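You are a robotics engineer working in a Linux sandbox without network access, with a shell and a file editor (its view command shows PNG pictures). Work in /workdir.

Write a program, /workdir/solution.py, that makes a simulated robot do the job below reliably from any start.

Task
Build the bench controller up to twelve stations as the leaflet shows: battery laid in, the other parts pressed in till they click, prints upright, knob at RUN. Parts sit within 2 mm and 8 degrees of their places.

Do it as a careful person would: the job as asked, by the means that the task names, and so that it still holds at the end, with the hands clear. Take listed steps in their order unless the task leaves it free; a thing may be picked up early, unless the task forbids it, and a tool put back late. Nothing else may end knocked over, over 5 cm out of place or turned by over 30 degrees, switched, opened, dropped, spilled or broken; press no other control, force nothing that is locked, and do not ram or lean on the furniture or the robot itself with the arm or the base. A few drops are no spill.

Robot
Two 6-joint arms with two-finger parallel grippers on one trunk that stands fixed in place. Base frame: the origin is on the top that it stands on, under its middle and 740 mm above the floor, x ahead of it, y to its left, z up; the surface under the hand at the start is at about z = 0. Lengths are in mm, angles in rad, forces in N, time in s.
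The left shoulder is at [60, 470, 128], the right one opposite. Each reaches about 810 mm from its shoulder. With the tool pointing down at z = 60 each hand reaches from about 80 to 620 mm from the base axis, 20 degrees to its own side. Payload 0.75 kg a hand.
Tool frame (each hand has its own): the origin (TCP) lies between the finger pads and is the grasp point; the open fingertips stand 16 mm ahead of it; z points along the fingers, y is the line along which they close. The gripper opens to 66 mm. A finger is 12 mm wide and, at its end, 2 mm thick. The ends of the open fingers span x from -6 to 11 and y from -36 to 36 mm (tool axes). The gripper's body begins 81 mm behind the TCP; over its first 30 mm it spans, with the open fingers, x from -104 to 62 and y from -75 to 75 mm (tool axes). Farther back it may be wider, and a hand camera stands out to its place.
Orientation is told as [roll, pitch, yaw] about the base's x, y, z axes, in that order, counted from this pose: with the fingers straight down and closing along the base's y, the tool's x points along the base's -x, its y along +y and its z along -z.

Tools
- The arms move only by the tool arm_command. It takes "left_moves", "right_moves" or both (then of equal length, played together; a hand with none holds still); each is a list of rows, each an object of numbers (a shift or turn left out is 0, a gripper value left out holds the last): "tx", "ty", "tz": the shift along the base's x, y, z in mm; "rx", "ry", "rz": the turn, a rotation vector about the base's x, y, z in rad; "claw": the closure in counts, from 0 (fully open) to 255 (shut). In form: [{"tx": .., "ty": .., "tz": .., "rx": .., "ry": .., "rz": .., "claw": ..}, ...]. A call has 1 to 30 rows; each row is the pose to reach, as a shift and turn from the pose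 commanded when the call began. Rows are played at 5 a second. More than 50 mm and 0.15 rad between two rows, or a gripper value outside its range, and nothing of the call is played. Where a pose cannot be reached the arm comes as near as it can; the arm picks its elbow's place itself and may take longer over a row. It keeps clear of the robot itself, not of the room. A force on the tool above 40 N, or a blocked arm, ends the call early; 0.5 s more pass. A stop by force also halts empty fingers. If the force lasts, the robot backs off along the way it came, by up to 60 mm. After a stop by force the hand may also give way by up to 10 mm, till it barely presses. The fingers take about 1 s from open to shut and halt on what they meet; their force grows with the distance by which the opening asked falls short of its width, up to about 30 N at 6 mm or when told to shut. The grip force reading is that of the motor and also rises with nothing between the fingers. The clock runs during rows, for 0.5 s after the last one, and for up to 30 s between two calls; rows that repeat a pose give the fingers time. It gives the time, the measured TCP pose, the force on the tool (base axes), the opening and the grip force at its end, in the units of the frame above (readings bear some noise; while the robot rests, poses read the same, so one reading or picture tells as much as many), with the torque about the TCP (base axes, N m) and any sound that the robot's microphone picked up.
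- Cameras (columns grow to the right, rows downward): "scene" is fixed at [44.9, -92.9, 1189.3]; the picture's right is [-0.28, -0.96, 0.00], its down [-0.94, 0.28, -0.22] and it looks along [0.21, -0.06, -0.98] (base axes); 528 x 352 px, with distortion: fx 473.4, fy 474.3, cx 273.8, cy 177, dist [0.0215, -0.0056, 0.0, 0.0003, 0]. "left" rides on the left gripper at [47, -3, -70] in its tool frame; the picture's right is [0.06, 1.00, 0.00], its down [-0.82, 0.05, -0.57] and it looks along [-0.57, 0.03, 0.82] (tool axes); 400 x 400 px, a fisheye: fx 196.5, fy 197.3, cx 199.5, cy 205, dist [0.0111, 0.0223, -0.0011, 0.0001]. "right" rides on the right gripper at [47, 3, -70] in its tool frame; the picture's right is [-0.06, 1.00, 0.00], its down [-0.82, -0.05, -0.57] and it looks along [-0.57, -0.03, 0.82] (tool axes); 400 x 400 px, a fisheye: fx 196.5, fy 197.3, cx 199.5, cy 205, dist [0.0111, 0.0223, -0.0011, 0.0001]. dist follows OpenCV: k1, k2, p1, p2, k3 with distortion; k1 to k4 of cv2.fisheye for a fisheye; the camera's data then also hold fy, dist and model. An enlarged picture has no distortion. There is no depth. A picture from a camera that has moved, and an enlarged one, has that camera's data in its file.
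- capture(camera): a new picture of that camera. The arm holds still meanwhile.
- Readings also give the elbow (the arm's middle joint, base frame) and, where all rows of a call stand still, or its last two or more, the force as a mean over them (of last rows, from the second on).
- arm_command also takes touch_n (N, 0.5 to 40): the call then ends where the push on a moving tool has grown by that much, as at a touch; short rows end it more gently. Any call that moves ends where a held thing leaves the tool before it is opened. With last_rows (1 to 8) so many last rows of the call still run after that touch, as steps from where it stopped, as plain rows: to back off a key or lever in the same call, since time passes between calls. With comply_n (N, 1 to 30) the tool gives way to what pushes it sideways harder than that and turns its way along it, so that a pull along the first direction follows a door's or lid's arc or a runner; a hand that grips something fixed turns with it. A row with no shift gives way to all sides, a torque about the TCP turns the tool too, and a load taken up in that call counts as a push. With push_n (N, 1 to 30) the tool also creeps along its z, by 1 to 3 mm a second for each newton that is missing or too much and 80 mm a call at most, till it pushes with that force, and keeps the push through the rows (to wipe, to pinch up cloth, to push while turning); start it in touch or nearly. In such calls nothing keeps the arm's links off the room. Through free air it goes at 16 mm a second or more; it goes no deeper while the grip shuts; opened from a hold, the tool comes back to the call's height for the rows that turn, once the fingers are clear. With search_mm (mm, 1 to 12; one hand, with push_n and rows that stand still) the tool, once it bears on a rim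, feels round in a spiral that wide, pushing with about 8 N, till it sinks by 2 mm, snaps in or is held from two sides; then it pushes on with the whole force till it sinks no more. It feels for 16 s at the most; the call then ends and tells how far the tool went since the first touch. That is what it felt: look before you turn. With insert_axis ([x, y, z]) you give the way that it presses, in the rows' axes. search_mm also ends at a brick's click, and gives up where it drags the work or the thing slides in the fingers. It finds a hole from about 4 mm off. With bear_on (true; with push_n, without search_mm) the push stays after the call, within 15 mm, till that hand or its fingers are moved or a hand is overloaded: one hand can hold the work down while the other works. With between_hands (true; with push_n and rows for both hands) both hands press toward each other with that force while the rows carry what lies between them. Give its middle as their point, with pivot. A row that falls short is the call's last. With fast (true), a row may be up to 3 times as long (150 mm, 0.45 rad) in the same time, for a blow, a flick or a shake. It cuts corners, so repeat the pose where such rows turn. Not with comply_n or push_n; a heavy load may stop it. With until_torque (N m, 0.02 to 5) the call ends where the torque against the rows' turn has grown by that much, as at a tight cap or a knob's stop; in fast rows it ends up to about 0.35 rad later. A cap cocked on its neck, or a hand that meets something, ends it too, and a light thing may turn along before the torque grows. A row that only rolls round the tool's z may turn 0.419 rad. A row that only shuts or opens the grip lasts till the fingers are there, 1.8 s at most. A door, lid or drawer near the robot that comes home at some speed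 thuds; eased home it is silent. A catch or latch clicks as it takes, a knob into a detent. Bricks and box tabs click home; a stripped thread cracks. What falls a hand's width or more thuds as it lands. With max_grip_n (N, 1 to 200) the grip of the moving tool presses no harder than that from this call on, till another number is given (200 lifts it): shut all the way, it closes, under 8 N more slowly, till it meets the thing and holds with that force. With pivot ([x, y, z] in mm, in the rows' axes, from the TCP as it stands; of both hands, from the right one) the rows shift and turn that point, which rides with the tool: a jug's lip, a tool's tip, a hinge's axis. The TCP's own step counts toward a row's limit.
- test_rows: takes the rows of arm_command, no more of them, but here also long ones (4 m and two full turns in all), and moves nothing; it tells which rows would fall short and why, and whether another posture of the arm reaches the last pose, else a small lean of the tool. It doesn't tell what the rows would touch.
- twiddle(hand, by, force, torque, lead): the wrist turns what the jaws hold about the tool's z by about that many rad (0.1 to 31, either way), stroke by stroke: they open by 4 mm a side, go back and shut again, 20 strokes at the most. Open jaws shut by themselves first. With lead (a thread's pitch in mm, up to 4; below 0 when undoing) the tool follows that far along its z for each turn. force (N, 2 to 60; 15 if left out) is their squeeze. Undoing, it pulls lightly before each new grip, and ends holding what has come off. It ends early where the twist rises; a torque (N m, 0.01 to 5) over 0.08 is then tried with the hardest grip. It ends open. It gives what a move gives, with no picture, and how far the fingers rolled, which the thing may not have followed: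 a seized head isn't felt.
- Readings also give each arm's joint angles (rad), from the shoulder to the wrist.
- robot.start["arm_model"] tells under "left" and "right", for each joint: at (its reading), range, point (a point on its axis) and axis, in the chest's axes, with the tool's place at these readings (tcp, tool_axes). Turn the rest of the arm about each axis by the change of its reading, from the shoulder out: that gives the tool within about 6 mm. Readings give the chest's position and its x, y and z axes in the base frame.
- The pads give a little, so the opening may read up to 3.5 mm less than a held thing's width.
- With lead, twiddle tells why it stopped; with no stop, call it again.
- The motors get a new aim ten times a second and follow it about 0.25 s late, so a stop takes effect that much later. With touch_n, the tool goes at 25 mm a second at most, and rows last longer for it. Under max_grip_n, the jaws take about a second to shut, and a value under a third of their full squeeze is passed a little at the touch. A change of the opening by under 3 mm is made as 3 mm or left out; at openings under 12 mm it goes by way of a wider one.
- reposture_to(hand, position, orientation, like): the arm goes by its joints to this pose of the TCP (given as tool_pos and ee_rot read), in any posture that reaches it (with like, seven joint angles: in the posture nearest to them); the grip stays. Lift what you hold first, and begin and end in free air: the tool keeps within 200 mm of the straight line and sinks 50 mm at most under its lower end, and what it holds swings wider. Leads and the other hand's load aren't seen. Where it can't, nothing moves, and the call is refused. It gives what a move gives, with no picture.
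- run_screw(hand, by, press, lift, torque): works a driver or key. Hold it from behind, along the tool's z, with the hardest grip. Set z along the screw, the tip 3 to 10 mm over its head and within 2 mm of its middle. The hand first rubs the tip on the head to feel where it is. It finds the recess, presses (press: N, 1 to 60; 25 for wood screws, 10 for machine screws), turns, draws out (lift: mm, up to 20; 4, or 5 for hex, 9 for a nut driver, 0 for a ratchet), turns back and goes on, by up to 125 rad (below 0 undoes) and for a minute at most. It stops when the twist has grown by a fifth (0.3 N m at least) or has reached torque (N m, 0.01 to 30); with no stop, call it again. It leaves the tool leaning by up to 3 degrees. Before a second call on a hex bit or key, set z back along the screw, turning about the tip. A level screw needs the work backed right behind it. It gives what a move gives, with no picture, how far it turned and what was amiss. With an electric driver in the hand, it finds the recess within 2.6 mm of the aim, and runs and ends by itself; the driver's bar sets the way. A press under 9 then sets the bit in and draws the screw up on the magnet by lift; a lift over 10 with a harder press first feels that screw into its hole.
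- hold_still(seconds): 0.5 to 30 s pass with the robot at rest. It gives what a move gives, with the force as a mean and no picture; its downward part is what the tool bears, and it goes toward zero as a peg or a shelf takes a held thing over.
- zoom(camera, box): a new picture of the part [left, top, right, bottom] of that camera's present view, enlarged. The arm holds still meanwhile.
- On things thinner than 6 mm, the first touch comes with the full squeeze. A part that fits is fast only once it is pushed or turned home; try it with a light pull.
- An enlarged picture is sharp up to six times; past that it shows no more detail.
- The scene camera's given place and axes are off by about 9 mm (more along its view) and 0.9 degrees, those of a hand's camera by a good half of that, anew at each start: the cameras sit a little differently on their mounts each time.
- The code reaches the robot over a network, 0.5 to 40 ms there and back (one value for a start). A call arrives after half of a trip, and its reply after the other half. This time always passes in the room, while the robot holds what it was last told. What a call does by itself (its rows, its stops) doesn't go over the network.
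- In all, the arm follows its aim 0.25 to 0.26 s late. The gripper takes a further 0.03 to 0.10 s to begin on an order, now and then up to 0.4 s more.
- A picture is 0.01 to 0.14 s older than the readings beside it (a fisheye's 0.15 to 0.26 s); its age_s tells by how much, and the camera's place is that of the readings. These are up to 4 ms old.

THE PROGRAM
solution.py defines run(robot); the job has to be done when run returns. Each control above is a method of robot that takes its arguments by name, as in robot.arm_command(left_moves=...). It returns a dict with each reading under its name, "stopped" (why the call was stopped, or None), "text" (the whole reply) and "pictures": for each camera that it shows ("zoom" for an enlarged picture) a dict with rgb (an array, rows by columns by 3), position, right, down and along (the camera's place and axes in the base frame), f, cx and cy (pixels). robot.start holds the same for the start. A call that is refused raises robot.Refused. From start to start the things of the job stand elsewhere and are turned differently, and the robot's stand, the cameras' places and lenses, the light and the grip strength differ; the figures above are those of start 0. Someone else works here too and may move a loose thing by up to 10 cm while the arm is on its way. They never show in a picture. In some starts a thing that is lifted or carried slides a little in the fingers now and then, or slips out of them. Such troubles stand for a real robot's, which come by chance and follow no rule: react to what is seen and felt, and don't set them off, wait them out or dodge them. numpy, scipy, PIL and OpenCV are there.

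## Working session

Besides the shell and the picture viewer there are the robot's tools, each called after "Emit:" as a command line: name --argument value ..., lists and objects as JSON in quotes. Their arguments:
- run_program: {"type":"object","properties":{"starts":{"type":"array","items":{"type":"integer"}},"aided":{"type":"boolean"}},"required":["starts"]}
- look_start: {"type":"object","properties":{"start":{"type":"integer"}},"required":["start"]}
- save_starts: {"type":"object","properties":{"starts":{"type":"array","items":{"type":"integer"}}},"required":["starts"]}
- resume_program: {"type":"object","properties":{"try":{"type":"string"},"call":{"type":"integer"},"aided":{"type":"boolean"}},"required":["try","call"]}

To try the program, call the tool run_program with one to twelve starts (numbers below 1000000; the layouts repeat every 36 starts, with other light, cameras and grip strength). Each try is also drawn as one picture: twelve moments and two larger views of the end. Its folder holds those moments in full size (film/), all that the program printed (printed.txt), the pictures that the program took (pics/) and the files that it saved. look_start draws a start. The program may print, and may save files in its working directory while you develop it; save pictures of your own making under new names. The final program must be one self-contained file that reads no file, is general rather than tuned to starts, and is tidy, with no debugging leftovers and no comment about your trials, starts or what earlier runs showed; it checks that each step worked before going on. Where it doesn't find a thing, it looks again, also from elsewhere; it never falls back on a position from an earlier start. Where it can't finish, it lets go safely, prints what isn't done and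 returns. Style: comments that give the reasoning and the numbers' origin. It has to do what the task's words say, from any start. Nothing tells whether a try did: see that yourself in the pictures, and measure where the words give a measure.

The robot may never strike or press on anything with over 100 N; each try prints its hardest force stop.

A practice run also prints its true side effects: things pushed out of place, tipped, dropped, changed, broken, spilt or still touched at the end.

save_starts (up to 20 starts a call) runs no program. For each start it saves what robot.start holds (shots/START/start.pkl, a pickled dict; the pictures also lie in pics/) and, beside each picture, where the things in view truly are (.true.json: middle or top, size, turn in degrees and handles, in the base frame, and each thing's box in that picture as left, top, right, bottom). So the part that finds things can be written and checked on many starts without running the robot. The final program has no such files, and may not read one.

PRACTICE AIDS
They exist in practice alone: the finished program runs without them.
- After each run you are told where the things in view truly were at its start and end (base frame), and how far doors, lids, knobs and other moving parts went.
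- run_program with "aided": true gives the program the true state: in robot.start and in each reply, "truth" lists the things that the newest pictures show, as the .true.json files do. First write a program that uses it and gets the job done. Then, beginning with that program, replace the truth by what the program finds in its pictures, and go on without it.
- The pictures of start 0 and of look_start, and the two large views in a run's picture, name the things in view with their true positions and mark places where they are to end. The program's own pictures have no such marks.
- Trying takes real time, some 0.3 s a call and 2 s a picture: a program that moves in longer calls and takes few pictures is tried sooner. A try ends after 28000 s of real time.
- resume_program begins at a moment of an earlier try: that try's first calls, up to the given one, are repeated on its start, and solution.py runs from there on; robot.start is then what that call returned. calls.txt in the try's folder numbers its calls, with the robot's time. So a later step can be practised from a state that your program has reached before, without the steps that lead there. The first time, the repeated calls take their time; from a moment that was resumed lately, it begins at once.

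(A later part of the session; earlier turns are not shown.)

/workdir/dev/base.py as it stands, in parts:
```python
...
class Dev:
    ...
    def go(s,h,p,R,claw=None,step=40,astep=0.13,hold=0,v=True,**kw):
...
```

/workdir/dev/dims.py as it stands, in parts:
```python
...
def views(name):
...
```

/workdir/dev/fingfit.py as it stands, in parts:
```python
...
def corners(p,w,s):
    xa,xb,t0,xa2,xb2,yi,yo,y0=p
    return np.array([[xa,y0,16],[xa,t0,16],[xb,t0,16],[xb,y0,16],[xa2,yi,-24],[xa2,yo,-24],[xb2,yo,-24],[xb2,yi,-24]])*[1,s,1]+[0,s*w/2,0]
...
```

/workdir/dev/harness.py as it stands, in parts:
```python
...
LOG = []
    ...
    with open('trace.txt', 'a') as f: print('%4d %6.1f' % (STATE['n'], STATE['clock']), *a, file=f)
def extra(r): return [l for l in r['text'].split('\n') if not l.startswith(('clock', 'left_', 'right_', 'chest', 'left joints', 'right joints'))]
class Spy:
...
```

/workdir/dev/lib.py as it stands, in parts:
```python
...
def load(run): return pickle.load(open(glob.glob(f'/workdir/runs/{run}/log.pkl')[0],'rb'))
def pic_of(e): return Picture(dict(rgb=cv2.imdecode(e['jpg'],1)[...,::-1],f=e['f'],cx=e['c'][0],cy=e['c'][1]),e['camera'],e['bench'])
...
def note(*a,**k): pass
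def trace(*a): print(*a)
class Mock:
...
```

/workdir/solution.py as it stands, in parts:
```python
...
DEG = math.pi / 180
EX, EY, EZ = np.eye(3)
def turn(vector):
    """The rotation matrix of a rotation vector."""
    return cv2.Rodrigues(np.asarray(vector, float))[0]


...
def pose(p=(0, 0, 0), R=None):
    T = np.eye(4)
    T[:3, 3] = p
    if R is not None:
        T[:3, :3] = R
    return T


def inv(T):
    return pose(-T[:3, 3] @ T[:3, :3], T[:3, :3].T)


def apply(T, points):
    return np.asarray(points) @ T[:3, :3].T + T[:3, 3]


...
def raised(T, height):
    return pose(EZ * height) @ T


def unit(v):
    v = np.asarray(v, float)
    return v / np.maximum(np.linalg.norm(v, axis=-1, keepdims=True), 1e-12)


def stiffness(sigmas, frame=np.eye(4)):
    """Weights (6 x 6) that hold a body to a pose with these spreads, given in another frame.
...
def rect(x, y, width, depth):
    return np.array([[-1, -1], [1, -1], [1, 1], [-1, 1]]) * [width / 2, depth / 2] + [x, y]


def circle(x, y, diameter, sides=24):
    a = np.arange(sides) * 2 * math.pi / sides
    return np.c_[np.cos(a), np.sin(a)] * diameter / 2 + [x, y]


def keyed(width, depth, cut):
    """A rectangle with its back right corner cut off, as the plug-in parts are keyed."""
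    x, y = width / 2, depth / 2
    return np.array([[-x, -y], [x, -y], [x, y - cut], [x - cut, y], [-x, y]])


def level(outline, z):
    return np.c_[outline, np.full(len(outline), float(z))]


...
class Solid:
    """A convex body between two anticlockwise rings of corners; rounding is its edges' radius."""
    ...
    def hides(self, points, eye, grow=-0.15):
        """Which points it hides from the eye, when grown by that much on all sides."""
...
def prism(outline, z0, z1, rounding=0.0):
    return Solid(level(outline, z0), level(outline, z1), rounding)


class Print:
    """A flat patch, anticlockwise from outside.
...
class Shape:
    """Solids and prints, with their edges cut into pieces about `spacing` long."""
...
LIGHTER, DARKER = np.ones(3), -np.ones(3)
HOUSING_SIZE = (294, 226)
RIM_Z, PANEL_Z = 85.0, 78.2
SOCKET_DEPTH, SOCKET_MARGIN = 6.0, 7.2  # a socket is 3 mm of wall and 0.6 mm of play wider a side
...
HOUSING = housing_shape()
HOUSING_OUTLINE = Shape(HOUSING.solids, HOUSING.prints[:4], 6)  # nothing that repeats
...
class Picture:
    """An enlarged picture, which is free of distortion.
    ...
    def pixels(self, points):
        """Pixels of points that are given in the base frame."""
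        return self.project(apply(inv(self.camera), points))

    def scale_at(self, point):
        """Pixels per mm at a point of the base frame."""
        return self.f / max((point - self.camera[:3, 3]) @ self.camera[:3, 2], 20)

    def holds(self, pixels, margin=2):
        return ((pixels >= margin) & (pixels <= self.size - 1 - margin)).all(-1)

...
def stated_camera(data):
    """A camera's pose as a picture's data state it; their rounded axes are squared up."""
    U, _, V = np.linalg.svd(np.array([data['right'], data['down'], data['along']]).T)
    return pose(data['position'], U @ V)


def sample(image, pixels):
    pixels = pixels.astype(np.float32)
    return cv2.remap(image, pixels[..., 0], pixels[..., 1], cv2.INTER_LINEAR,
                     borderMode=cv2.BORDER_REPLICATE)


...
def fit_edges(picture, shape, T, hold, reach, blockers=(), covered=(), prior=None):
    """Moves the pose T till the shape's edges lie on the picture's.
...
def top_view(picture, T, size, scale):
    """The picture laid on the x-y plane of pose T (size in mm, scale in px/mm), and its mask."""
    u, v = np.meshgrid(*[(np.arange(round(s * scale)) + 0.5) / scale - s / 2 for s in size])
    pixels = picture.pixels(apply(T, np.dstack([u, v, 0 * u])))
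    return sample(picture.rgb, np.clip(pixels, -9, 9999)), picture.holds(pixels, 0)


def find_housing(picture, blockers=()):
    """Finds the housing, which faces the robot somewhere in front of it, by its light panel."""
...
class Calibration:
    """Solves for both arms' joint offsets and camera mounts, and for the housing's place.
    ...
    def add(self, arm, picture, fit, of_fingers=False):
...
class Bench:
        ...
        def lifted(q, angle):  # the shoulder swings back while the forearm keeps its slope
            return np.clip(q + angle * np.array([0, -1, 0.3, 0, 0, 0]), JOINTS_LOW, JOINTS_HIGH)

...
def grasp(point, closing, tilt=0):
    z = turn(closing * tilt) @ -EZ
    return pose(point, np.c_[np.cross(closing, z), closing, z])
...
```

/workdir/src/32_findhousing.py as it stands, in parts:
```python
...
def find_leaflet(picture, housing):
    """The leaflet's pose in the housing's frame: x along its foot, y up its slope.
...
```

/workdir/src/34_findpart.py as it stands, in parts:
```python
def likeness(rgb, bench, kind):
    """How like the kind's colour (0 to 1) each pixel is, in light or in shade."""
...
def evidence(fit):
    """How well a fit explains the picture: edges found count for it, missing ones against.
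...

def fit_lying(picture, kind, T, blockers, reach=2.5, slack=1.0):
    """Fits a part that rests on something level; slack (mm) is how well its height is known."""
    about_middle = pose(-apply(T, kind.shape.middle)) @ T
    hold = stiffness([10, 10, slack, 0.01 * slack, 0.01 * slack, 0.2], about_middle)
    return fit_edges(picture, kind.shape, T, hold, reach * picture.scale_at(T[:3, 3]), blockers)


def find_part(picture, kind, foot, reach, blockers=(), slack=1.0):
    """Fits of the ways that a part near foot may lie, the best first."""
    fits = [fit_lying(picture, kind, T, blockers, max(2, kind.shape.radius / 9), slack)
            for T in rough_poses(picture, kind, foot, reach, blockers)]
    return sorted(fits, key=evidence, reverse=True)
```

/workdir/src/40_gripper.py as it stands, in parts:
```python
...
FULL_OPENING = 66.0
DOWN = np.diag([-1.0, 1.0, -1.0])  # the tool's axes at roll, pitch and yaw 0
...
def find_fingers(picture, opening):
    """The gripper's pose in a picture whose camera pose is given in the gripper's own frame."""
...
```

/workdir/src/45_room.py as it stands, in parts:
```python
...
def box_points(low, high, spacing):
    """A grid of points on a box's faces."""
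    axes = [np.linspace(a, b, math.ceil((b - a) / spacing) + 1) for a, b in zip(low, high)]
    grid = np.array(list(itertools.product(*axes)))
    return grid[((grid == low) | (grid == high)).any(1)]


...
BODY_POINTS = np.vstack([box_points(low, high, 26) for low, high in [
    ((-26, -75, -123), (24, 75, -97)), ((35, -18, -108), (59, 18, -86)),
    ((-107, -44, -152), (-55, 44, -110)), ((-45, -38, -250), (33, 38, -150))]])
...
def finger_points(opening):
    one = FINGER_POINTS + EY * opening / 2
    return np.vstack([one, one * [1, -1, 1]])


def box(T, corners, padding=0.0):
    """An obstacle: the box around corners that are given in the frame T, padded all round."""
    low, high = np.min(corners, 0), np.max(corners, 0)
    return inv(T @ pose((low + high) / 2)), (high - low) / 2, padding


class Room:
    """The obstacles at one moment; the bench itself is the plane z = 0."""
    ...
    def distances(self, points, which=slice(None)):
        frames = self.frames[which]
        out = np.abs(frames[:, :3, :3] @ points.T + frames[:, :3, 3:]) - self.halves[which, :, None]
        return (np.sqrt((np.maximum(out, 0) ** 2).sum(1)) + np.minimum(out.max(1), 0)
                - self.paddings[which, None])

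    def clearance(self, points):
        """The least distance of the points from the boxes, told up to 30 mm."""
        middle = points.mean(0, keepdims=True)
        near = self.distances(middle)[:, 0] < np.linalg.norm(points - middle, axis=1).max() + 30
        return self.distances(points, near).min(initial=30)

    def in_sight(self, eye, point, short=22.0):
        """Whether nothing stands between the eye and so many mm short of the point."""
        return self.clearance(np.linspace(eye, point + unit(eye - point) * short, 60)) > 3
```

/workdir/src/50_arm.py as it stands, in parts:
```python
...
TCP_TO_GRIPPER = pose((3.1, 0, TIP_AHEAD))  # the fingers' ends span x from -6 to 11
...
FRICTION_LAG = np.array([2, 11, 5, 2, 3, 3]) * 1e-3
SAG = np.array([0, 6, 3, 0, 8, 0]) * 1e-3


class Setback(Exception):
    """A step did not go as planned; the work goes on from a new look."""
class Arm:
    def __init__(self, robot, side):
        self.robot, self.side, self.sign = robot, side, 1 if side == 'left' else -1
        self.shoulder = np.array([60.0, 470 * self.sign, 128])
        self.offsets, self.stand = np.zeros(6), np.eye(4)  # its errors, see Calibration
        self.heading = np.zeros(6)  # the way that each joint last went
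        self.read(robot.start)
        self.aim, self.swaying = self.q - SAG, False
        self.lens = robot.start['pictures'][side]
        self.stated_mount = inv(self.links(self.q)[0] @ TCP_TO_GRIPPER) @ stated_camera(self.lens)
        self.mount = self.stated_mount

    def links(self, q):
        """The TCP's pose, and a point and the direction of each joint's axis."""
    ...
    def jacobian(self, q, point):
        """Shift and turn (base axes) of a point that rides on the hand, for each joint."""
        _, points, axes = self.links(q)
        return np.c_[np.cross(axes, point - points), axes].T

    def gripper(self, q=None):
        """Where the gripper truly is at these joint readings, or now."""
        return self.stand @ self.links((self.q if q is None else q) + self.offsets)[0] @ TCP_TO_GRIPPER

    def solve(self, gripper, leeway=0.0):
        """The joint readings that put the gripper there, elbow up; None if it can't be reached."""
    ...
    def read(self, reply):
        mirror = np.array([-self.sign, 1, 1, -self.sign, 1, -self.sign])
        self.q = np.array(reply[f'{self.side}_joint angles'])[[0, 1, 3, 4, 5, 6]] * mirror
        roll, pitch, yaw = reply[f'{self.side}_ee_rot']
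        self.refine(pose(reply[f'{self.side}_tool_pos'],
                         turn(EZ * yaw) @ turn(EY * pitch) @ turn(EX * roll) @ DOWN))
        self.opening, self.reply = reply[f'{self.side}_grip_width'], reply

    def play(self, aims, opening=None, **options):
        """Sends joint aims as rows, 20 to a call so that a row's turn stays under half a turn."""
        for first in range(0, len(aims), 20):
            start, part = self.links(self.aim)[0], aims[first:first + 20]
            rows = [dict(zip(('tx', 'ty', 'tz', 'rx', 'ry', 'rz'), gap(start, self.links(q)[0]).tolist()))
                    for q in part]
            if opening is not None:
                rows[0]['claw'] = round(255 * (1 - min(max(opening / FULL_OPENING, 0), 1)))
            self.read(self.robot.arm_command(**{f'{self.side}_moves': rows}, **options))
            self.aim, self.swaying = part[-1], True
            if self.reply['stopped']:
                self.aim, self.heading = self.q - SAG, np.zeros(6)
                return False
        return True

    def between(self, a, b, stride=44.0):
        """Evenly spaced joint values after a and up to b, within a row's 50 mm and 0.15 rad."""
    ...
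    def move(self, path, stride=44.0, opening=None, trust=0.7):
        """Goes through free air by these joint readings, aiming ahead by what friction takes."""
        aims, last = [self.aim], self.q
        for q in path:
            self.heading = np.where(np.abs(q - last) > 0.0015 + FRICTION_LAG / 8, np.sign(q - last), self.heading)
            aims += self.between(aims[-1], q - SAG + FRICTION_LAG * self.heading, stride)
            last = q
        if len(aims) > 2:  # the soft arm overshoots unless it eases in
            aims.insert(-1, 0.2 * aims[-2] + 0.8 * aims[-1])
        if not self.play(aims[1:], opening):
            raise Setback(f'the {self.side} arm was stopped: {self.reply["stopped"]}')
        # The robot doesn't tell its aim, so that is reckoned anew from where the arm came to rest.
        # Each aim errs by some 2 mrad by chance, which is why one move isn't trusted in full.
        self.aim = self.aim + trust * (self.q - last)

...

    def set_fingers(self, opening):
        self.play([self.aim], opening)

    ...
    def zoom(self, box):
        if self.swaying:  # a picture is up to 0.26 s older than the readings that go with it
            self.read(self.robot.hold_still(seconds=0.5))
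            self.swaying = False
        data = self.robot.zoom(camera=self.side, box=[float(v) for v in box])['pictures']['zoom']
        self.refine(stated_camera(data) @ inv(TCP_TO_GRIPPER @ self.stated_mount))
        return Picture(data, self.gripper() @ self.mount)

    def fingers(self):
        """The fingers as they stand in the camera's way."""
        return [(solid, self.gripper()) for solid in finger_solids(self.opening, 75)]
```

View /workdir/tmp/m2.png

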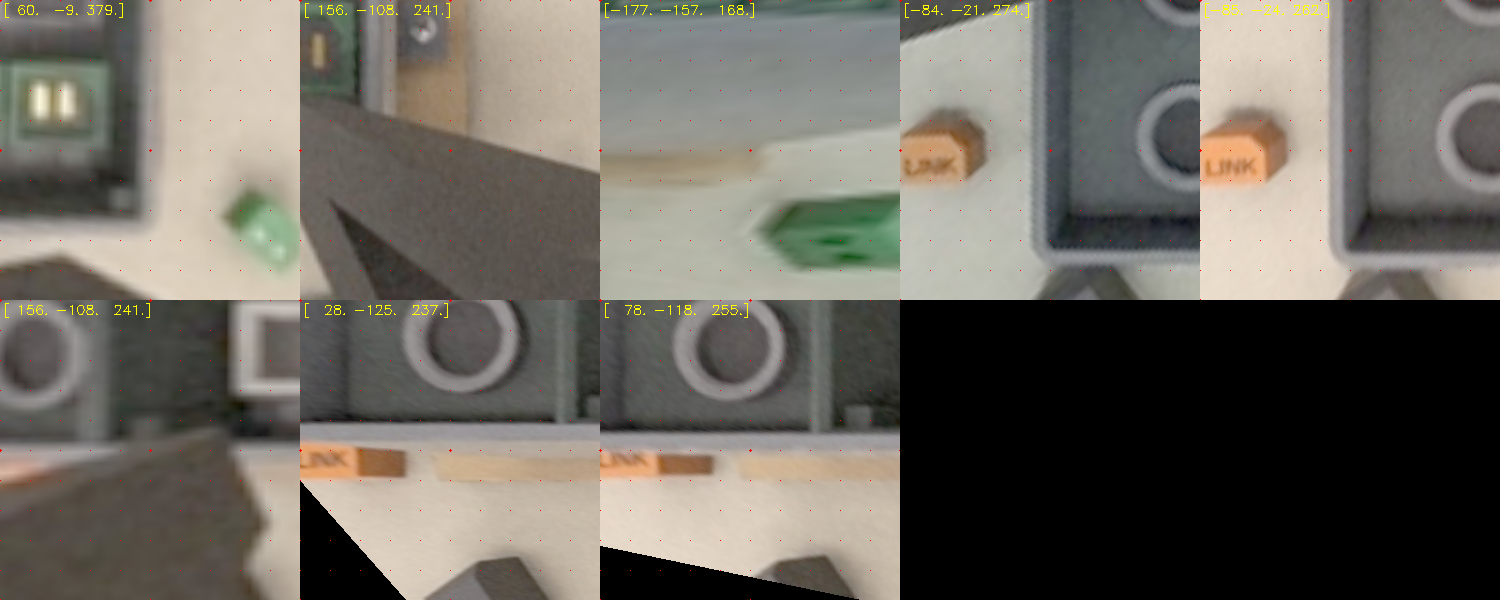

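```bash
cd /workdir && cp src/22_parts.py dev/parts_param.py && cat > src/22_parts.py <<'EOF'
# ---------------------------------------------------------------------------------------------
# The parts, as fitted to close pictures. A part's frame has the origin in the middle of its foot
# and, once it is fitted, the housing's axes.
# ---------------------------------------------------------------------------------------------

def on_side(outline, normal, distance):
    """An outline (to the right, up) on the upright face with this outward normal."""
    return outline @ np.array([np.cross(EZ, normal), EZ]) + normal * distance


def lathe(*rings):
    """A round body from its diameters at rising heights."""
    return [Solid(level(circle(0, 0, d0), z0), level(circle(0, 0, d1), z1))
            for (d0, z0), (d1, z1) in zip(rings, rings[1:]) if z1 > z0]


class Kind:
    """A kind of part.

    colour is its RGB as a share of the bench's. Each grip is the point that the fingertips pinch,
    the line that they close along, the width there, and a cost for the less handy ones. rests
    are the ways up that it can lie, and a round part may be fitted at any turn.
    """

    def __init__(self, name, shape, colour, grips, rests=(EZ, EX, -EX, EY, -EY, -EZ), is_round=False):
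        self.name, self.shape, self.colour = name, shape, np.array(colour)
        self.grips, self.is_round = grips, is_round
        self.rests = [self.lying(up) for up in rests]

    def lying(self, up):
        """Its pose with that side up and its middle over the origin."""
        axis = np.cross(up, EZ) if abs(up[2]) < 1 else EX
        T = pose(R=turn(axis * math.acos(up[2]))) @ pose(-self.shape.middle)
        return raised(T, -apply(T, self.shape.corners)[:, 2].min())


# Fingertips stay 10 mm above a part's foot, which leaves 4 mm over its socket's rim.
MODULE = Kind(
    'module',
    Shape([prism(keyed(22, 44, 5), 0, 22, 0.4), prism(rect(0, -2.7, 15.6, 6), 20, 32, 0.7)],
          [Print(on_side(rect(side[0] * (7.05 * i - 12.1), 13.3, 1.7, 11.4), side, 11), DARKER, faint=True)
           for i in range(4) for side in (EX, -EX)]  # vents
          + [Print(level(rect(0, 9.4, 19, 13), 22), LIGHTER)]),  # label
    (0.2, 0.22, 0.28),
    [((0, -2.7, 25), EY, 6, 0), ((0, 0, 12), EY, 44, 0.3), ((0, -2.7, 16), EZ, 32, 0.8)])
BLOCK = Shape(
    [prism(keyed(20, 16, 5), 0, 19, 0.3)],
    [Print(level(circle(x, -1.2, 5.8, 10), 19.5), np.zeros(3)) for x in (-4.1, 4.1)]  # screws
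    + [Print(on_side(rect(x, 10.5, 4.4, 5.2), -EY, 8), DARKER) for x in (-4.1, 4.1)],  # wire holes
    spacing=1.8)
BLOCK_GRIPS = [((0, 0, 10), EY, 16, 0), ((0, -1, 10), EX, 20, 0.3)]
GREEN_BLOCK = Kind('green block', BLOCK, (0.3, 0.75, 0.45), BLOCK_GRIPS)
WHITE_BLOCK = Kind('white block', BLOCK, (1.0, 1.0, 1.12), BLOCK_GRIPS)
FUSE = Kind(
    'fuse carrier',
    Shape([prism(keyed(16, 30, 5), 0, 21, 0.4)],
          [Print(level(rect(-4.3, -1.6, 1.2, 5.7), 21), LIGHTER)], spacing=1.8),  # a letter's stem
    (0.25, 0.48, 1.05),
    [((0, 0, 11), EY, 30, 0), ((0, 0, 11), EX, 16, 0), ((0, 0, 10.5), EZ, 21, 0.3)])
LINK = Kind(
    'sensor link',
    Shape([prism(keyed(22, 16, 5), 0, 18.2, 0.4)],
          [Print(level(rect(x, -1.9, 1.1, 5.1), 18.2), DARKER) for x in (-7.6, -3.2, 4)],  # letters' stems
          spacing=1.8),
    (1.1, 0.6, 0.35),
    [((0, 0, 10), EY, 16, 0), ((0, -1, 10), EX, 22, 0.3)])
BATTERY = Kind(
    'battery',
    Shape([prism(rect(0, -2, 26, 44), 0, 17, 1.5)],
          [Print(level(rect(0, 14, 24, 10.8), 17), (-1, -1, 0))]),  # the black band by the terminals
    (1.0, 0.85, 0.2),
    [((0, -2, 10), EX, 26, 0), ((0, 0, 9), EY, 48, 2)])
CAP = Kind(
    'cap', Shape(lathe((17.6, 0), (17.6, 6), (24, 5), (24, 16), (22, 17))),
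    (0.95, 0.25, 0.3),
    [((0, 0, 9), turn(EZ * k * 30 * DEG) @ EY, 24, 0) for k in range(6)],
    rests=(EZ, EX, -EZ), is_round=True)
KNOB = Kind(
    'knob',
    Shape([*lathe((41, 0), (41, 5), (36, 8)), prism(rect(0, 0, 10.4, 37.5), 5, 20, 2.2)],
          [Print(level(rect(0, 10.5, 2.5, 13.3), 20), LIGHTER)]),  # the pointer; RUN lies to the back
    (0.2, 0.2, 0.25),
    [((0, 0, 11.5), EX, 10.4, 0), ((0, 0, 12), EY, 37.5, 1.5)],
    rests=(EZ, -EZ))
COVER = Kind(
    'cover',
    Shape([prism(rect(0, 0, 216, 110), 0, 2, 0.3), prism(rect(0, 0, 33.5, 12), 1, 17.5, 1.0)],
          [Print(level(rect(37, 39, 126, 17.6), 2), (1, 0.5, -0.3))], spacing=4),  # yellow label
    (0.28, 0.45, 0.42),
    [((0, 0, 6.5), EY, 12, 0), ((0, 0, 6.5), EX, 33.5, 0.8)],
    rests=(EZ,))


class Socket:
    """A part's place in the housing; it first meets the socket `depth` above that."""

    def __init__(self, name, kind, place, depth=SOCKET_DEPTH, snaps=True):
        self.name, self.kind, self.place, self.depth, self.snaps = name, kind, pose(place), depth, snaps


# The leaflet's steps 2 to 8, in order.
JOB = [*[Socket(f'bay {i + 1}', MODULE, (-26 + 30 * i, -36, 46)) for i in range(6)],
       *[Socket(f'terminal {i + 1}', GREEN_BLOCK, (-26 + 30 * i, -83, 58)) for i in range(6)],
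       Socket('fuse', FUSE, (-56, -36, 46)),
       Socket('common terminal', WHITE_BLOCK, (-56, -83, 58)),
       Socket('sensor link', LINK, (-110, 3, 68)),
       Socket('battery', BATTERY, (-110, 66.5, 68), snaps=False),
       Socket('cap 1', CAP, (-110, -44, 68), depth=5),
       Socket('cap 2', CAP, (-110, -86, 68), depth=5),
       Socket('knob', KNOB, (88, 58, 79), depth=9),
       Socket('cover', COVER, (34.3, -52.3, 80), depth=5)]


EOF
python - <<'EOF'
s=open('src/45_room.py').read()
s=s[:s.index('    def in_sight')]+'''    def hides(self, points, eye, grow=0.0):
        """Which points lie in or behind a box, grown by that much, as seen from the eye."""
        hidden = np.zeros(len(points), bool)
        for frame, half in zip(self.frames, self.halves + 0.85 * self.paddings[:, None] + grow):
            start = apply(frame, points)
            way = apply(frame, eye) - start + 1e-9
            a, b = (-half - start) / way, (half - start) / way
            hidden |= np.minimum(a, b).max(1, initial=0) < np.maximum(a, b).min(1, initial=1)
        return hidden


def fixture_boxes(shoulders, scene_camera):
    """The arms' eight-sided feet and motors, and the mast that carries the scene camera."""
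    axis = np.cross(EZ, unit(scene_camera - EZ * 100))
    boxes = [box(pose(), [(0, 0, -60), (0, 0, 45)], 53), box(pose(), [(0, 0, 0), (0, 0, 110)], 45),
             box(pose(EZ * 100, turn(unit(axis) * math.asin(np.linalg.norm(axis)))), [(0, 0, 0), (0, 0, 600)], 35)]
    for shoulder in shoulders:
        foot = shoulder * [1, 1, 0]
        boxes += [box(pose(foot, turn(EZ * k * 45 * DEG)), [(-103, -42, 0), (103, 42, 20)]) for k in range(4)]
        boxes.append(box(pose(foot), [(0, 0, 0), (0, 0, 90)], 80))
    return boxes


def housing_boxes(housing, leaflet):
    """The housing with its board and cover posts, and what stands behind it."""
    solids = [*HOUSING.screens, prism(rect(0, 0, *HOUSING_SIZE), 0, 52), prism(rect(34, -83, 208, 23), 0, 64),
              prism(rect(0, 0, 342, 240), 0, 15), prism(rect(88, 58, 6, 6), 0, 88)]
    solids += [prism(rect(x, y, 7, 7), 0, 80) for x in (-70, 138.5) for y in (-104, -1)]
    # Stock is kept in the bench's two back corners, so the hands stay out of these.
    solids += [prism(rect(x, 400, 250, 200), 0, 110) for x in (-490, 490)]
    return ([box(housing, solid.corners) for solid in solids]
            + [box(housing @ leaflet, [(-212, 0, -150), (212, 310, 0)], 4)])


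'''
open('src/45_room.py','w').write(s)

s=open('src/40_gripper.py').read()
open('src/40_gripper.py','w').write(s)

s=open('src/50_arm.py').read()
s=s.replace("SAG = np.array([0, 6, 3, 0, 8, 0]) * 1e-3\n","SAG = np.array([0, 6, 3, 0, 8, 0]) * 1e-3\n# N mm a rad, from how the torque read at each joint grows with its distance from its aim.\nJOINT_STIFFNESS = np.array([43, 265, 227, 78, 50, 10]) * 1e3\n")
s=s.replace("""        self.heading = np.zeros(6)  # the way that each joint last went
""","""        self.heading = np.zeros(6)  # the way that each joint last went
        self.sounds, self.awkward = '', []  # what was heard, and postures in which a step failed
""")
s=s.replace("""reply[f'{self.side}_grip_width'], reply
""","""reply[f'{self.side}_grip_width'], reply
        self.sounds += reply.get('heard') or ''
""")
s=s.replace("""            if self.reply['stopped']:
""","""            if self.reply['stopped'] or 'out of reach' in self.reply['text']:
""")
s=s.replace("""            raise Setback(f'the {self.side} arm was stopped: {self.reply["stopped"]}')""","""            if not self.reply['stopped']:
                self.awkward.append(last)
            raise Setback(f'the {self.side} arm fell short: {self.reply["stopped"] or "out of reach"}')""")
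s=s.replace("""    def set_fingers(self, opening):""","""    def lifted(self, q, height):
        \"\"\"Joint readings with the fingertips that much higher; at full stretch the hand leans out.\"\"\"
        G = raised(self.gripper(q), height)
        outward = unit(np.cross(G[:3, 3] - self.shoulder, EZ))
        for lean in (0, 0.06, -0.06, 0.12, -0.12, 0.2, -0.2, 0.3, -0.3, 0.45, -0.45):
            higher = self.solve(pose(G[:3, 3], turn(outward * lean) @ G[:3, :3]), leeway=0.04)
            if higher is not None and np.abs(higher - q).max() < 1.2:
                return higher
        return q

    def lean(self, rest, force):
        \"\"\"Aims beyond `rest` by what each joint gives under that force, to push straight down.\"\"\"
        tips = (self.links(self.q)[0] @ TCP_TO_GRIPPER)[:3, 3]
        return self.play(self.between(self.aim, rest - force * self.jacobian(self.q, tips)[2] / JOINT_STIFFNESS))

    def push(self):
        \"\"\"How hard the hand bears down.\"\"\"
        return self.reply[f'{self.side}_contact_force'][2]

    def reluctance(self, q):
        \"\"\"A cost that steers away from postures in which a step has failed.\"\"\"
        return sum(4 * max(0, 1 - np.linalg.norm((q - bad) * [4, 4, 4, 1, 1, 0.5])) for bad in self.awkward)

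    def set_fingers(self, opening):""")
s=s.replace("return Picture(data, self.gripper() @ self.mount)","return Picture(data, self.gripper() @ self.mount, self.bench_colour)")
s=s.replace("        self.mount = self.stated_mount\n","        self.mount, self.bench_colour = self.stated_mount, None\n")
open('src/50_arm.py','w').write(s)
EOF
cat > src/60_bench.py <<'EOF'
# ---------------------------------------------------------------------------------------------
# Getting about. One arm works at a time, while the other is parked.
# ---------------------------------------------------------------------------------------------

PARKED = np.array([0, -0.5, 1.9, 0, 1.74, 0])  # the tool points down at about (280, +-470, 260)


def effort(a, b):
    """Roughly the seconds that a move between two sets of joint values takes."""
    return np.linalg.norm((a - b) * [2.2, 2.2, 2, 1.4, 1.4, 1.4])


class Bench:
    """The two arms, what is known of the things around them, and moving and looking among these."""

    def __init__(self, robot):
        self.robot = robot
        self.arms = [Arm(robot, 'left'), Arm(robot, 'right')]
        self.calibration, self.leaflet, self.parts = None, None, []

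    @property
    def housing(self):
        return self.calibration.housing

    def room(self, without=None):
        boxes = fixture_boxes([arm.shoulder for arm in self.arms], self.robot.start['pictures']['scene']['position'])
        if self.calibration:
            boxes += housing_boxes(self.housing, self.leaflet)
        return Room(boxes + [box(place, solid.corners) for solid, place in self.part_solids(without)])

    def part_solids(self, without=None):
        return [(solid, part.T) for part in self.parts if part is not without for solid in part.kind.shape.solids]

    def blockers(self, arm, picture, point, radius, without=None):
        """What hides some of the ball around a point in the arm's picture."""
        solids = arm.fingers() + self.part_solids(without) + [(solid, self.housing) for solid in HOUSING.screens]
        return [(solid, place) for solid, place in solids
                if solid.hides(apply(inv(place), [point]), apply(inv(place), picture.camera[:3, 3]), radius)[0]]

    @staticmethod
    def leeway(arm, q, room, hand):
        """How far the hand (points in the gripper's frame) and the forearm are from anything."""
        points, (_, joints, _) = apply(arm.gripper(q), hand), arm.links(q)
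        forearm = room.distances(np.linspace(joints[2], joints[3], 8)).min() - 35
        return min(room.clearance(points), points[:, 2].min(), forearm)

    def route(self, arm, goal, room, hand):
        """The lowest of some ways to the goal that is clear; None if none is."""
        def ways():
            yield []
            for a, b in sorted(itertools.product((20, 70, 120, 180), repeat=2), key=sum):
                yield [arm.lifted(start, a), arm.lifted(goal, b)]
            yield [arm.lifted(start, 120), *[np.r_[q[0], PARKED[1:5], q[5]] for q in (start, goal)],
                   arm.lifted(goal, 120)]

        def margin(q):
            # The arm cuts corners by about a centimetre; the given ends may be nearer to things.
            tips = arm.gripper(q)[:3, 3]
            return min(22, *[free - 2 + 0.12 * np.linalg.norm(tips - end) for end, free in ends])

        start = arm.q
        ends = [(arm.gripper(q)[:3, 3], self.leeway(arm, q, room, hand)) for q in (start, goal)]
        for way in ways():
            stops = [start, *way, goal]
            if all(self.leeway(arm, q, room, hand) > margin(q)
                   for a, b in zip(stops, stops[1:]) for q in arm.between(a, b, 25)):
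                return stops[1:]
        return None

    def travel(self, arm, goal, opening=FULL_OPENING, part=None, grasp=None):
        """Goes to these joint readings with the fingers so far open, or with a part in that grasp."""
        for other in self.arms:
            if other is not arm and np.abs(other.q - PARKED)[:3].max() > 0.1:
                self.park(other)
        hand = [BODY_POINTS, finger_points(arm.opening if part else opening)]
        if part:
            hand.append(apply(inv(grasp), part.hull))
        way = self.route(arm, goal, self.room(part), np.vstack(hand))
        if way is None:
            arm.awkward.append(goal)
            raise Setback(f'no clear way for the {arm.side} arm')
        arm.move(way, opening=None if part else opening)

    def park(self, arm):
        goal = np.r_[PARKED[:5], np.clip(arm.q[5], -1.5, 1.5)]
        way = self.route(arm, goal, self.room(), np.vstack([BODY_POINTS, finger_points(arm.opening)]))
        arm.move(way or [arm.lifted(arm.q, 120), np.r_[arm.q[0], goal[1:]], goal])

    def viewpoints(self, arm, point, distance, leans, without=None):
        """Joint readings at which the tool points at a place from that far and the camera sees it."""
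        room, options = self.room(without), []
        hand = np.vstack([BODY_POINTS, finger_points(FULL_OPENING)])
        for lean, bearing, roll in itertools.product(leans, range(0, 360, 45), range(0, 360, 45)):
            if lean or not bearing:
                R = turn(turn(EZ * bearing * DEG) @ EX * lean * DEG) @ turn(EZ * roll * DEG) @ DOWN
                q = arm.solve(pose(point - R[:, 2] * distance, R))
                if q is not None:
                    options.append((effort(arm.q, q) + 0.02 * abs(lean - leans[0]) + 2 * arm.reluctance(q), q))
        for _, q in sorted(options, key=lambda option: option[0]):
            eye = (arm.gripper(q) @ arm.mount)[:3, 3]
            if (self.leeway(arm, q, room, hand) > 25
                    and not room.hides([point + unit(eye - point) * 22], eye, grow=6)[0]):
                yield q

    def sight_housing(self, arm, point, radius, reach):
        """Looks at the housing around a point and adds that to the calibration, if it shows well."""
        picture, blockers = arm.look(point, radius), arm.fingers()
        hold, scale = stiffness([20] * 3 + [0.1] * 3), picture.scale_at(point)
        rough = fit_edges(picture, HOUSING_OUTLINE, self.housing, hold, reach * scale, blockers)
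        fit = fit_edges(picture, HOUSING, rough.T, hold, 2.5 * scale, blockers)
        if fit.support < 0.7:
            fit = fit_edges(picture, HOUSING, find_housing(picture, blockers).T, hold, 3, blockers)
        note('housing', arm, picture, fit)
        if fit.support < 0.7 or fit.count < 120:
            return False
        self.calibration.add(arm, picture, fit)
        return True

    def sight_fingers(self, arm):
        picture = arm.zoom((100, 130, 300, 330))
        picture.camera = arm.mount
        arm.bench_colour = np.percentile(picture.rgb.reshape(-1, 3), 75, axis=0)
        fit = find_fingers(picture, arm.opening)
        note('fingers', arm, picture, fit)
        if fit.support > 0.8:
            self.calibration.add(arm, picture, fit, of_fingers=True)
        return fit.support > 0.8

    def calibrate(self):
        # The hand that is further over on its own side goes first, out of the other's way.
        for arm in sorted(self.arms, key=lambda arm: -arm.sign * arm.gripper()[1, 3]):
            self.park(arm)
        data = self.robot.capture(camera='scene')['pictures']['scene']
        picture = Picture(data, stated_camera(data))
        fit = find_housing(picture)
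        note('scene', None, picture, fit)
        self.calibration, self.leaflet = Calibration(self.arms, fit.T), find_leaflet(picture, fit.T)
        for arm in self.arms:
            found = 0
            for roll in (0, 1, -1, 2, -2):
                self.travel(arm, arm.reach(pose((330, 470 * arm.sign, 110), turn(EZ * roll) @ DOWN)))
                found += self.sight_fingers(arm)
                if found == 2:
                    break
            seen = []
            for u, v, distance, lean in [(0, 0, 220, 0), (0, 0, 150, 25), (-60, -60, 100, 0), (40, 40, 110, 35),
                                         (60, -60, 100, 20), (-80, 40, 120, 40), (0, -40, 90, 0), (0, 0, 130, 30)]:
                point = apply(self.housing, (u, v, RIM_Z))
                options = list(itertools.islice(self.viewpoints(arm, point, distance, (lean, lean + 20)), 40))
                if not options:
                    continue
                q = max(options, key=lambda q: min([np.linalg.norm(q - s) for s in seen], default=0) - 0.2 * effort(arm.q, q))
                self.travel(arm, q)
                if self.sight_housing(arm, point, 0.75 * (distance + 90), reach=30 if len(seen) < 2 else 8):
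                    seen.append(q)


EOF
cat > src/65_scout.py <<'EOF'
# ---------------------------------------------------------------------------------------------
# Finding the loose parts with the hand cameras.
# ---------------------------------------------------------------------------------------------

class Part:
    """A part that has been seen; socket is where it has been fitted, if it has."""

    def __init__(self, kind, T):
        self.kind, self.socket = kind, None
        self.hull = box_points(kind.shape.corners.min(0), kind.shape.corners.max(0), 12)
        self.put(T)

    def put(self, T):
        """It has just come to lie there, so earlier pictures of it no longer count."""
        self.T, self.guesses, self.views, self.lead = T, [T], [], 0.0

    @property
    def middle(self):
        return apply(self.T, self.kind.shape.middle)

    def same(self, A, B):
        """Whether two poses are one way of lying."""
        shape, columns = self.kind.shape, [2] if self.kind.is_round else [0, 1, 2]
        return (np.linalg.norm(apply(A, shape.middle) - apply(B, shape.middle)) < 5
                and np.abs(A[:3, columns] - B[:3, columns]).max() < 0.3)

    def weigh(self, picture, blockers, reach):
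        """Takes the pose that best explains all its pictures; returns the fit in this new one.

        Several ways of lying can look alike from one side; lead is the best one's margin.
        """
        self.views = self.views[-3:] + [(picture, blockers)]
        found = find_part(picture, self.kind, self.middle * [1, 1, 0], reach, blockers)
        tried, ranking = [], []
        for T in [fit.T for fit in found[:5]] + self.guesses:
            if not any(self.same(T, other) for other in tried):
                tried.append(T)
                fits = [fit_lying(view, self.kind, T, hiding) for view, hiding in self.views]
                ranking.append((sum(map(evidence, fits)), fits[-1]))
        ranking.sort(key=lambda entry: -entry[0])
        score, best = ranking[0]
        self.lead = score - max([s for s, fit in ranking if not self.same(fit.T, best.T)], default=0)
        self.T, self.guesses = best.T, [fit.T for _, fit in ranking[:5]]
        return best


class Scout:
    """Searches the bench for parts and keeps the bench's list of them up to date."""

    KINDS = [COVER, BATTERY, LINK, CAP, FUSE, GREEN_BLOCK, MODULE, KNOB, WHITE_BLOCK]

    def __init__(self, bench):
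        self.bench = bench

    def missing(self):
        """The kinds of which fewer are known than the job takes."""
        return [kind for kind in self.KINDS if sum(part.kind is kind for part in self.bench.parts)
                < sum(socket.kind is kind for socket in JOB)]

    def on_bench(self, points):
        """The bench is 1.4 m wide with the housing in its middle; beyond the leaflet is out of reach."""
        u, v, _ = apply(inv(self.bench.housing), points).T
        return (np.abs(u) < 650) & (v < 330) & (points[:, 0] > 0)

    def arms_for(self, point):
        """The arms, the better placed first; changing arms takes time, so the one at work is favoured."""
        return sorted(self.bench.arms, key=lambda arm: np.linalg.norm(point - arm.shoulder)
                      - 150 * (np.abs(arm.q - PARKED)[:3].max() > 0.1))

    def survey(self, distance):
        """Scans the bench from that far, place by place, till nothing is missing or all is seen."""
        bench = self.bench
        cells = level(np.array(list(itertools.product(range(15, 720, 30), range(-810, 811, 30)))), 10)
        cells = cells[self.on_bench(cells) & (bench.room().distances(cells).min(0) > 14)]
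        last = bench.arms[1].shoulder
        while len(cells) and self.missing():
            # Next comes the place with the most unseen bench around it, and not far to go.
            apart = np.linalg.norm(cells[:, None] - cells, axis=2)
            index = np.argmax(np.sqrt((apart < 0.7 * distance).sum(1)) - np.linalg.norm(cells - last, axis=1) / 110)
            last, done = cells[index], apart[index] < 50
            view = next(((arm, q) for arm in self.arms_for(last)
                         for q in bench.viewpoints(arm, last, distance, (0, 20, 35, 50))), None)
            if view:
                try:
                    bench.travel(*view)
                    done |= self.in_view(view[0], self.scan(view[0], last, 0.7 * distance + 70), cells, 14)
                except Setback as setback:
                    print(f'Passing over a view: {setback}.')
            cells = cells[~done]

    def in_view(self, arm, picture, points, margin):
        """Which points of the bench the picture shows, with so many mm to spare around them."""
        eye = picture.camera[:3, 3]
        seen = picture.holds(picture.pixels(points), margin) & self.on_bench(points)
        seen &= np.linalg.norm(points - eye, axis=1) < 1.5 * eye[2]
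        for solid, place in arm.fingers():  # being three times nearer, they need a third of the margin
            seen[seen] = ~solid.hides(apply(inv(place), points[seen]), apply(inv(place), eye), margin / 3)
        seen[seen] = ~self.bench.room().hides(points[seen], eye, margin * 0.7)
        return seen

    def scan(self, arm, point, radius):
        """Takes a wide picture around a point, and a close one of each new spot of a part's colour."""
        picture = arm.look(point, radius)
        plane, count = pose((*point[:2], 10)), round(1.5 * radius)
        view, _ = top_view(picture, plane, (2 * count, 2 * count), 0.5)
        across = np.arange(count) * 2 + 1 - count
        grid = apply(plane, level(np.dstack(np.meshgrid(across, across)).reshape(-1, 2), 0))
        seen = self.in_view(arm, picture, grid, 5).reshape(count, count)
        if seen.sum() < 200:
            return picture
        arm.bench_colour = picture.bench = np.percentile(view[seen], 65, axis=0)
        note('scan', arm, picture, point=point, radius=radius)
        for kind in self.KINDS:
            for row, column in spots(view, seen, picture.bench, kind):
                if seen[row, column] and self.identify(arm, kind, grid[row * count + column]):
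                    seen = self.in_view(arm, picture, grid, 5).reshape(count, count)
        return picture

    def identify(self, arm, kind, point):
        """Adds the part that lies at this point, if one of that colour does."""
        reach = 8 + 0.25 * kind.shape.radius
        radius = kind.shape.radius + reach
        picture = arm.look(point, radius + 10)
        blockers = self.bench.blockers(arm, picture, point, radius)
        rivals = [Part(k, pose(point * [1, 1, 0]) @ k.rests[0]) for k in ([MODULE, KNOB] if kind is MODULE else [kind])]
        fit, part = max(((part.weigh(picture, blockers, reach), part) for part in rivals),
                        key=lambda entry: evidence(entry[0]))
        note('identify', arm, picture, fit, name=part.kind.name, point=point, ok=shows(fit, part.kind), lead=part.lead)
        if shows(fit, part.kind):
            self.bench.parts.append(part)
        return part in self.bench.parts

    def check(self, arm, part):
        """Looks at a known part from where the arm is; if it has gone, scans for it round about."""
        point, radius = part.middle, part.kind.shape.radius + 8
        picture = arm.look(point, radius + 8)
        fit = part.weigh(picture, self.bench.blockers(arm, picture, point, radius, part), 6)
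        note('check', arm, picture, fit, name=part.kind.name, point=point, ok=shows(fit, part.kind), lead=part.lead)
        if not shows(fit, part.kind):
            self.bench.parts.remove(part)
            raise Lost(f'the {part.kind.name} is not where it was', part.kind, point)

    def examine(self, part):
        """Looks at a part once more, from as new a side as can be reached."""
        point = part.middle
        sides = [unit(view.camera[:3, 3] - point) for view, _ in part.views]

        def merit(arm, q):
            side = unit((arm.gripper(q) @ arm.mount)[:3, 3] - point)
            return (min([np.linalg.norm(side - s) for s in sides] + [0.9]) - 2 * max(0.62 - side[2], 0)
                    - 0.05 * effort(arm.q, q) - arm.reluctance(q))

        for distance, arm in itertools.product((50, 100, 160), self.arms_for(point)):
            options = list(self.bench.viewpoints(arm, point, distance + part.kind.shape.radius, (0, 20, 40), part))
            if options:
                self.bench.travel(arm, max(options, key=lambda q: merit(arm, q)))
                return self.check(arm, part)


class Lost(Setback):
    """A part of that kind has to be looked for, beginning at the point."""

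    def __init__(self, text, kind, point):
        super().__init__(text)
        self.kind, self.point = kind, point


EOF
cat >> src/34_findpart.py <<'EOF'
def shows(fit, kind):
    """Whether a fit is of a real part: its outline is there, with the part's colour inside."""
    if not fit.count or fit.edges.outline.sum() < 8:
        return False
    edges, picture = fit.edges, fit.edges.picture
    inside = picture.pixels(apply(fit.T, edges.points)) - 1.5 * picture.scale_at(fit.T[:3, 3]) * edges.normal
    colour = likeness(sample(picture.rgb, inside[None, edges.outline]), picture.bench, kind).mean()
    return fit.found[edges.outline].mean() > 0.55 and colour > 0.3


def spots(view, seen, bench, kind):
    """Rows and columns where a top view (2 mm a pixel) may show a part, the likeliest first."""
    if kind is KNOB:  # it is as black as a module, and told from one in the close picture
        return []
    if kind is WHITE_BLOCK:  # it has the bench's colour, but the bench has no fine detail
        grey = view.mean(2) / bench.mean()
        like = np.minimum(np.abs(cv2.GaussianBlur(grey, (0, 0), 0.8) - cv2.GaussianBlur(grey, (0, 0), 2)) * 40, 1)
    else:
        like = likeness(view, bench, kind)
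    like, size = (like * seen).astype(np.float32), kind.shape.radius / 2
    score = cv2.GaussianBlur(like, (0, 0), 0.3 * size) - cv2.GaussianBlur(like, (0, 0), 1.3 * size)
    peaks = np.argwhere((score == ndimage.maximum_filter(score, round(2 * size))) & (score > 0.3))
    return sorted(map(tuple, peaks), key=lambda peak: -score[peak])[:2 if kind is WHITE_BLOCK else 8]


EOF
python - <<'EOF'
s=open('src/34_findpart.py').read()
s=s.replace("reach=2.5, slack=1.0","reach=2.5, slack=0.3").replace("blockers=(), slack=1.0","blockers=(), slack=0.3")
open('src/34_findpart.py','w').write(s)
s=open('dev/harness.py').read()
s=s.replace("'left joints', 'right joints')","'left joints', 'right joints', 'stops so far')")
open('dev/harness.py','w').write(s)
EOF
cat > dev/e9.py <<'EOF'
def main(robot):
    b = Bench(robot); b.calibrate(); s = Scout(b)
    note('cal', H=b.housing, leaflet=b.leaflet, x=b.calibration.x, arms=[(a.offsets, a.stand, a.mount) for a in b.arms], scene=robot.start['pictures']['scene']['position'])
    trace('calibrated', [round(e['support'], 2) for e in LOG if 'support' in e])
    s.missing = lambda: True
    s.survey(200); trace('surveyed', len(b.parts), [k.name for k in Scout.missing(s)])
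    for p in sorted(b.parts, key=lambda p: -p.middle[1]):
        try:
            for k in range(2): s.examine(p)
        except Setback as e: trace(e)
    note('parts', parts=[(p.kind.name, p.T, p.lead) for p in b.parts])
    trace('examined', len(b.parts), [k.name for k in Scout.missing(s)])
EOF
cat src/*.py dev/harness.py dev/e9.py > solution.py; cat > dev/t.py <<'EOF'
exec(open('/workdir/dev/lib.py').read())
L,H=pickle.load(open('tmp/r11.pkl','rb'))
b=Bench(Mock());b.calibration=Calibration(b.arms,H);e=[e for e in L if e['what']=='scene'][0];b.leaflet=find_leaflet(pic_of(e),e['T']);print(b.leaflet[:3,3])
s=Scout(b)
P=[pic_of(e) for e in L if e.get('name')=='cover']
for a in b.arms:
    a.q=PARKED.copy();a.bench_colour=np.array([200,180,160.])
    def mv(path,a=a,**k): a.q=path[-1];print(a.side,len(path),a.gripper()[:3,3].round(),end=' ')
    a.move=mv
    def look(p,r): P[0].bench=np.array([200,180,160.]);return P[0]
    a.look=look
t=time.time();s.scan(b.arms[1],np.array([432,-450,10.]),210);print([(p.kind.name,p.middle,p.lead) for p in b.parts],time.time()-t)
s.examine(b.parts[0]);s.scan=lambda *a:P[0];s.survey(200);print(time.time()-t)
EOF
python dev/t.py | cut -c1-900
```

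```text
[-32. 232.   0.]
[('cover', array([ 429.45, -448.95,    7.86]), np.float64(109.34523778994628)), ('battery', array([ 473.57, -503.59,   13.01]), np.float64(0.0829182523150962)), ('battery', array([ 468.27, -437.53,   13.  ]), np.float64(0.0520988102179345)), ('knob', array([ 323.6 , -501.89,   10.1 ]), np.float64(17.188097014277922)), ('module', array([ 453.9 , -353.76,   16.  ]), np.float64(3.580667224338666)), ('white block', array([ 469.65, -371.03,    9.51]), np.float64(3.59474575507549))] 4.000312805175781
right 1 [ 351. -527.  139.] right 1 [ 165. -660.  210.] right 1 [ 225. -660.  210.] right 1 [ 195. -720.  210.] right 1 [ 135. -720.  210.] right 1 [ 105. -660.  210.] right 1 [  75. -720.  210.] right 1 [ 187. -720.  198.] right 1 [ 247. -720.  198.] right 1 [ 307. -720.  198.] right 1 [ 410. -690.  174.] right 1 [ 470. -690.  174.] right 1 [ 440. -750.  174.] right 1 [ 380. -750.  174.] right 1 [ 327. -708.  198.] right 1 [ 267. -708.  198.] right 1 [ 243. -378.  139.] right 1 [ 213. -318.  139.] right 1 [ 213. -258.  139.] right 1 [ 213. -198.  139.] right 1 [ 261. -469.  255.] left 1 [216. 171. 174.] left 1 [183. 198. 198.] left 1 [183. 258. 198.] left 1 [195. 240. 210.] left 1 [255. 270. 210.] left 1 [315. 300. 210.] left 1 [375. 330. 210.] left 1 [435. 360. 210.] left 1 [495. 360. 210.] left 1 [495. 248. 198.] left 1 [435. 180. 210.] left 1 [375. 150. 210.] left 1 [315. 150. 210.] 
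```

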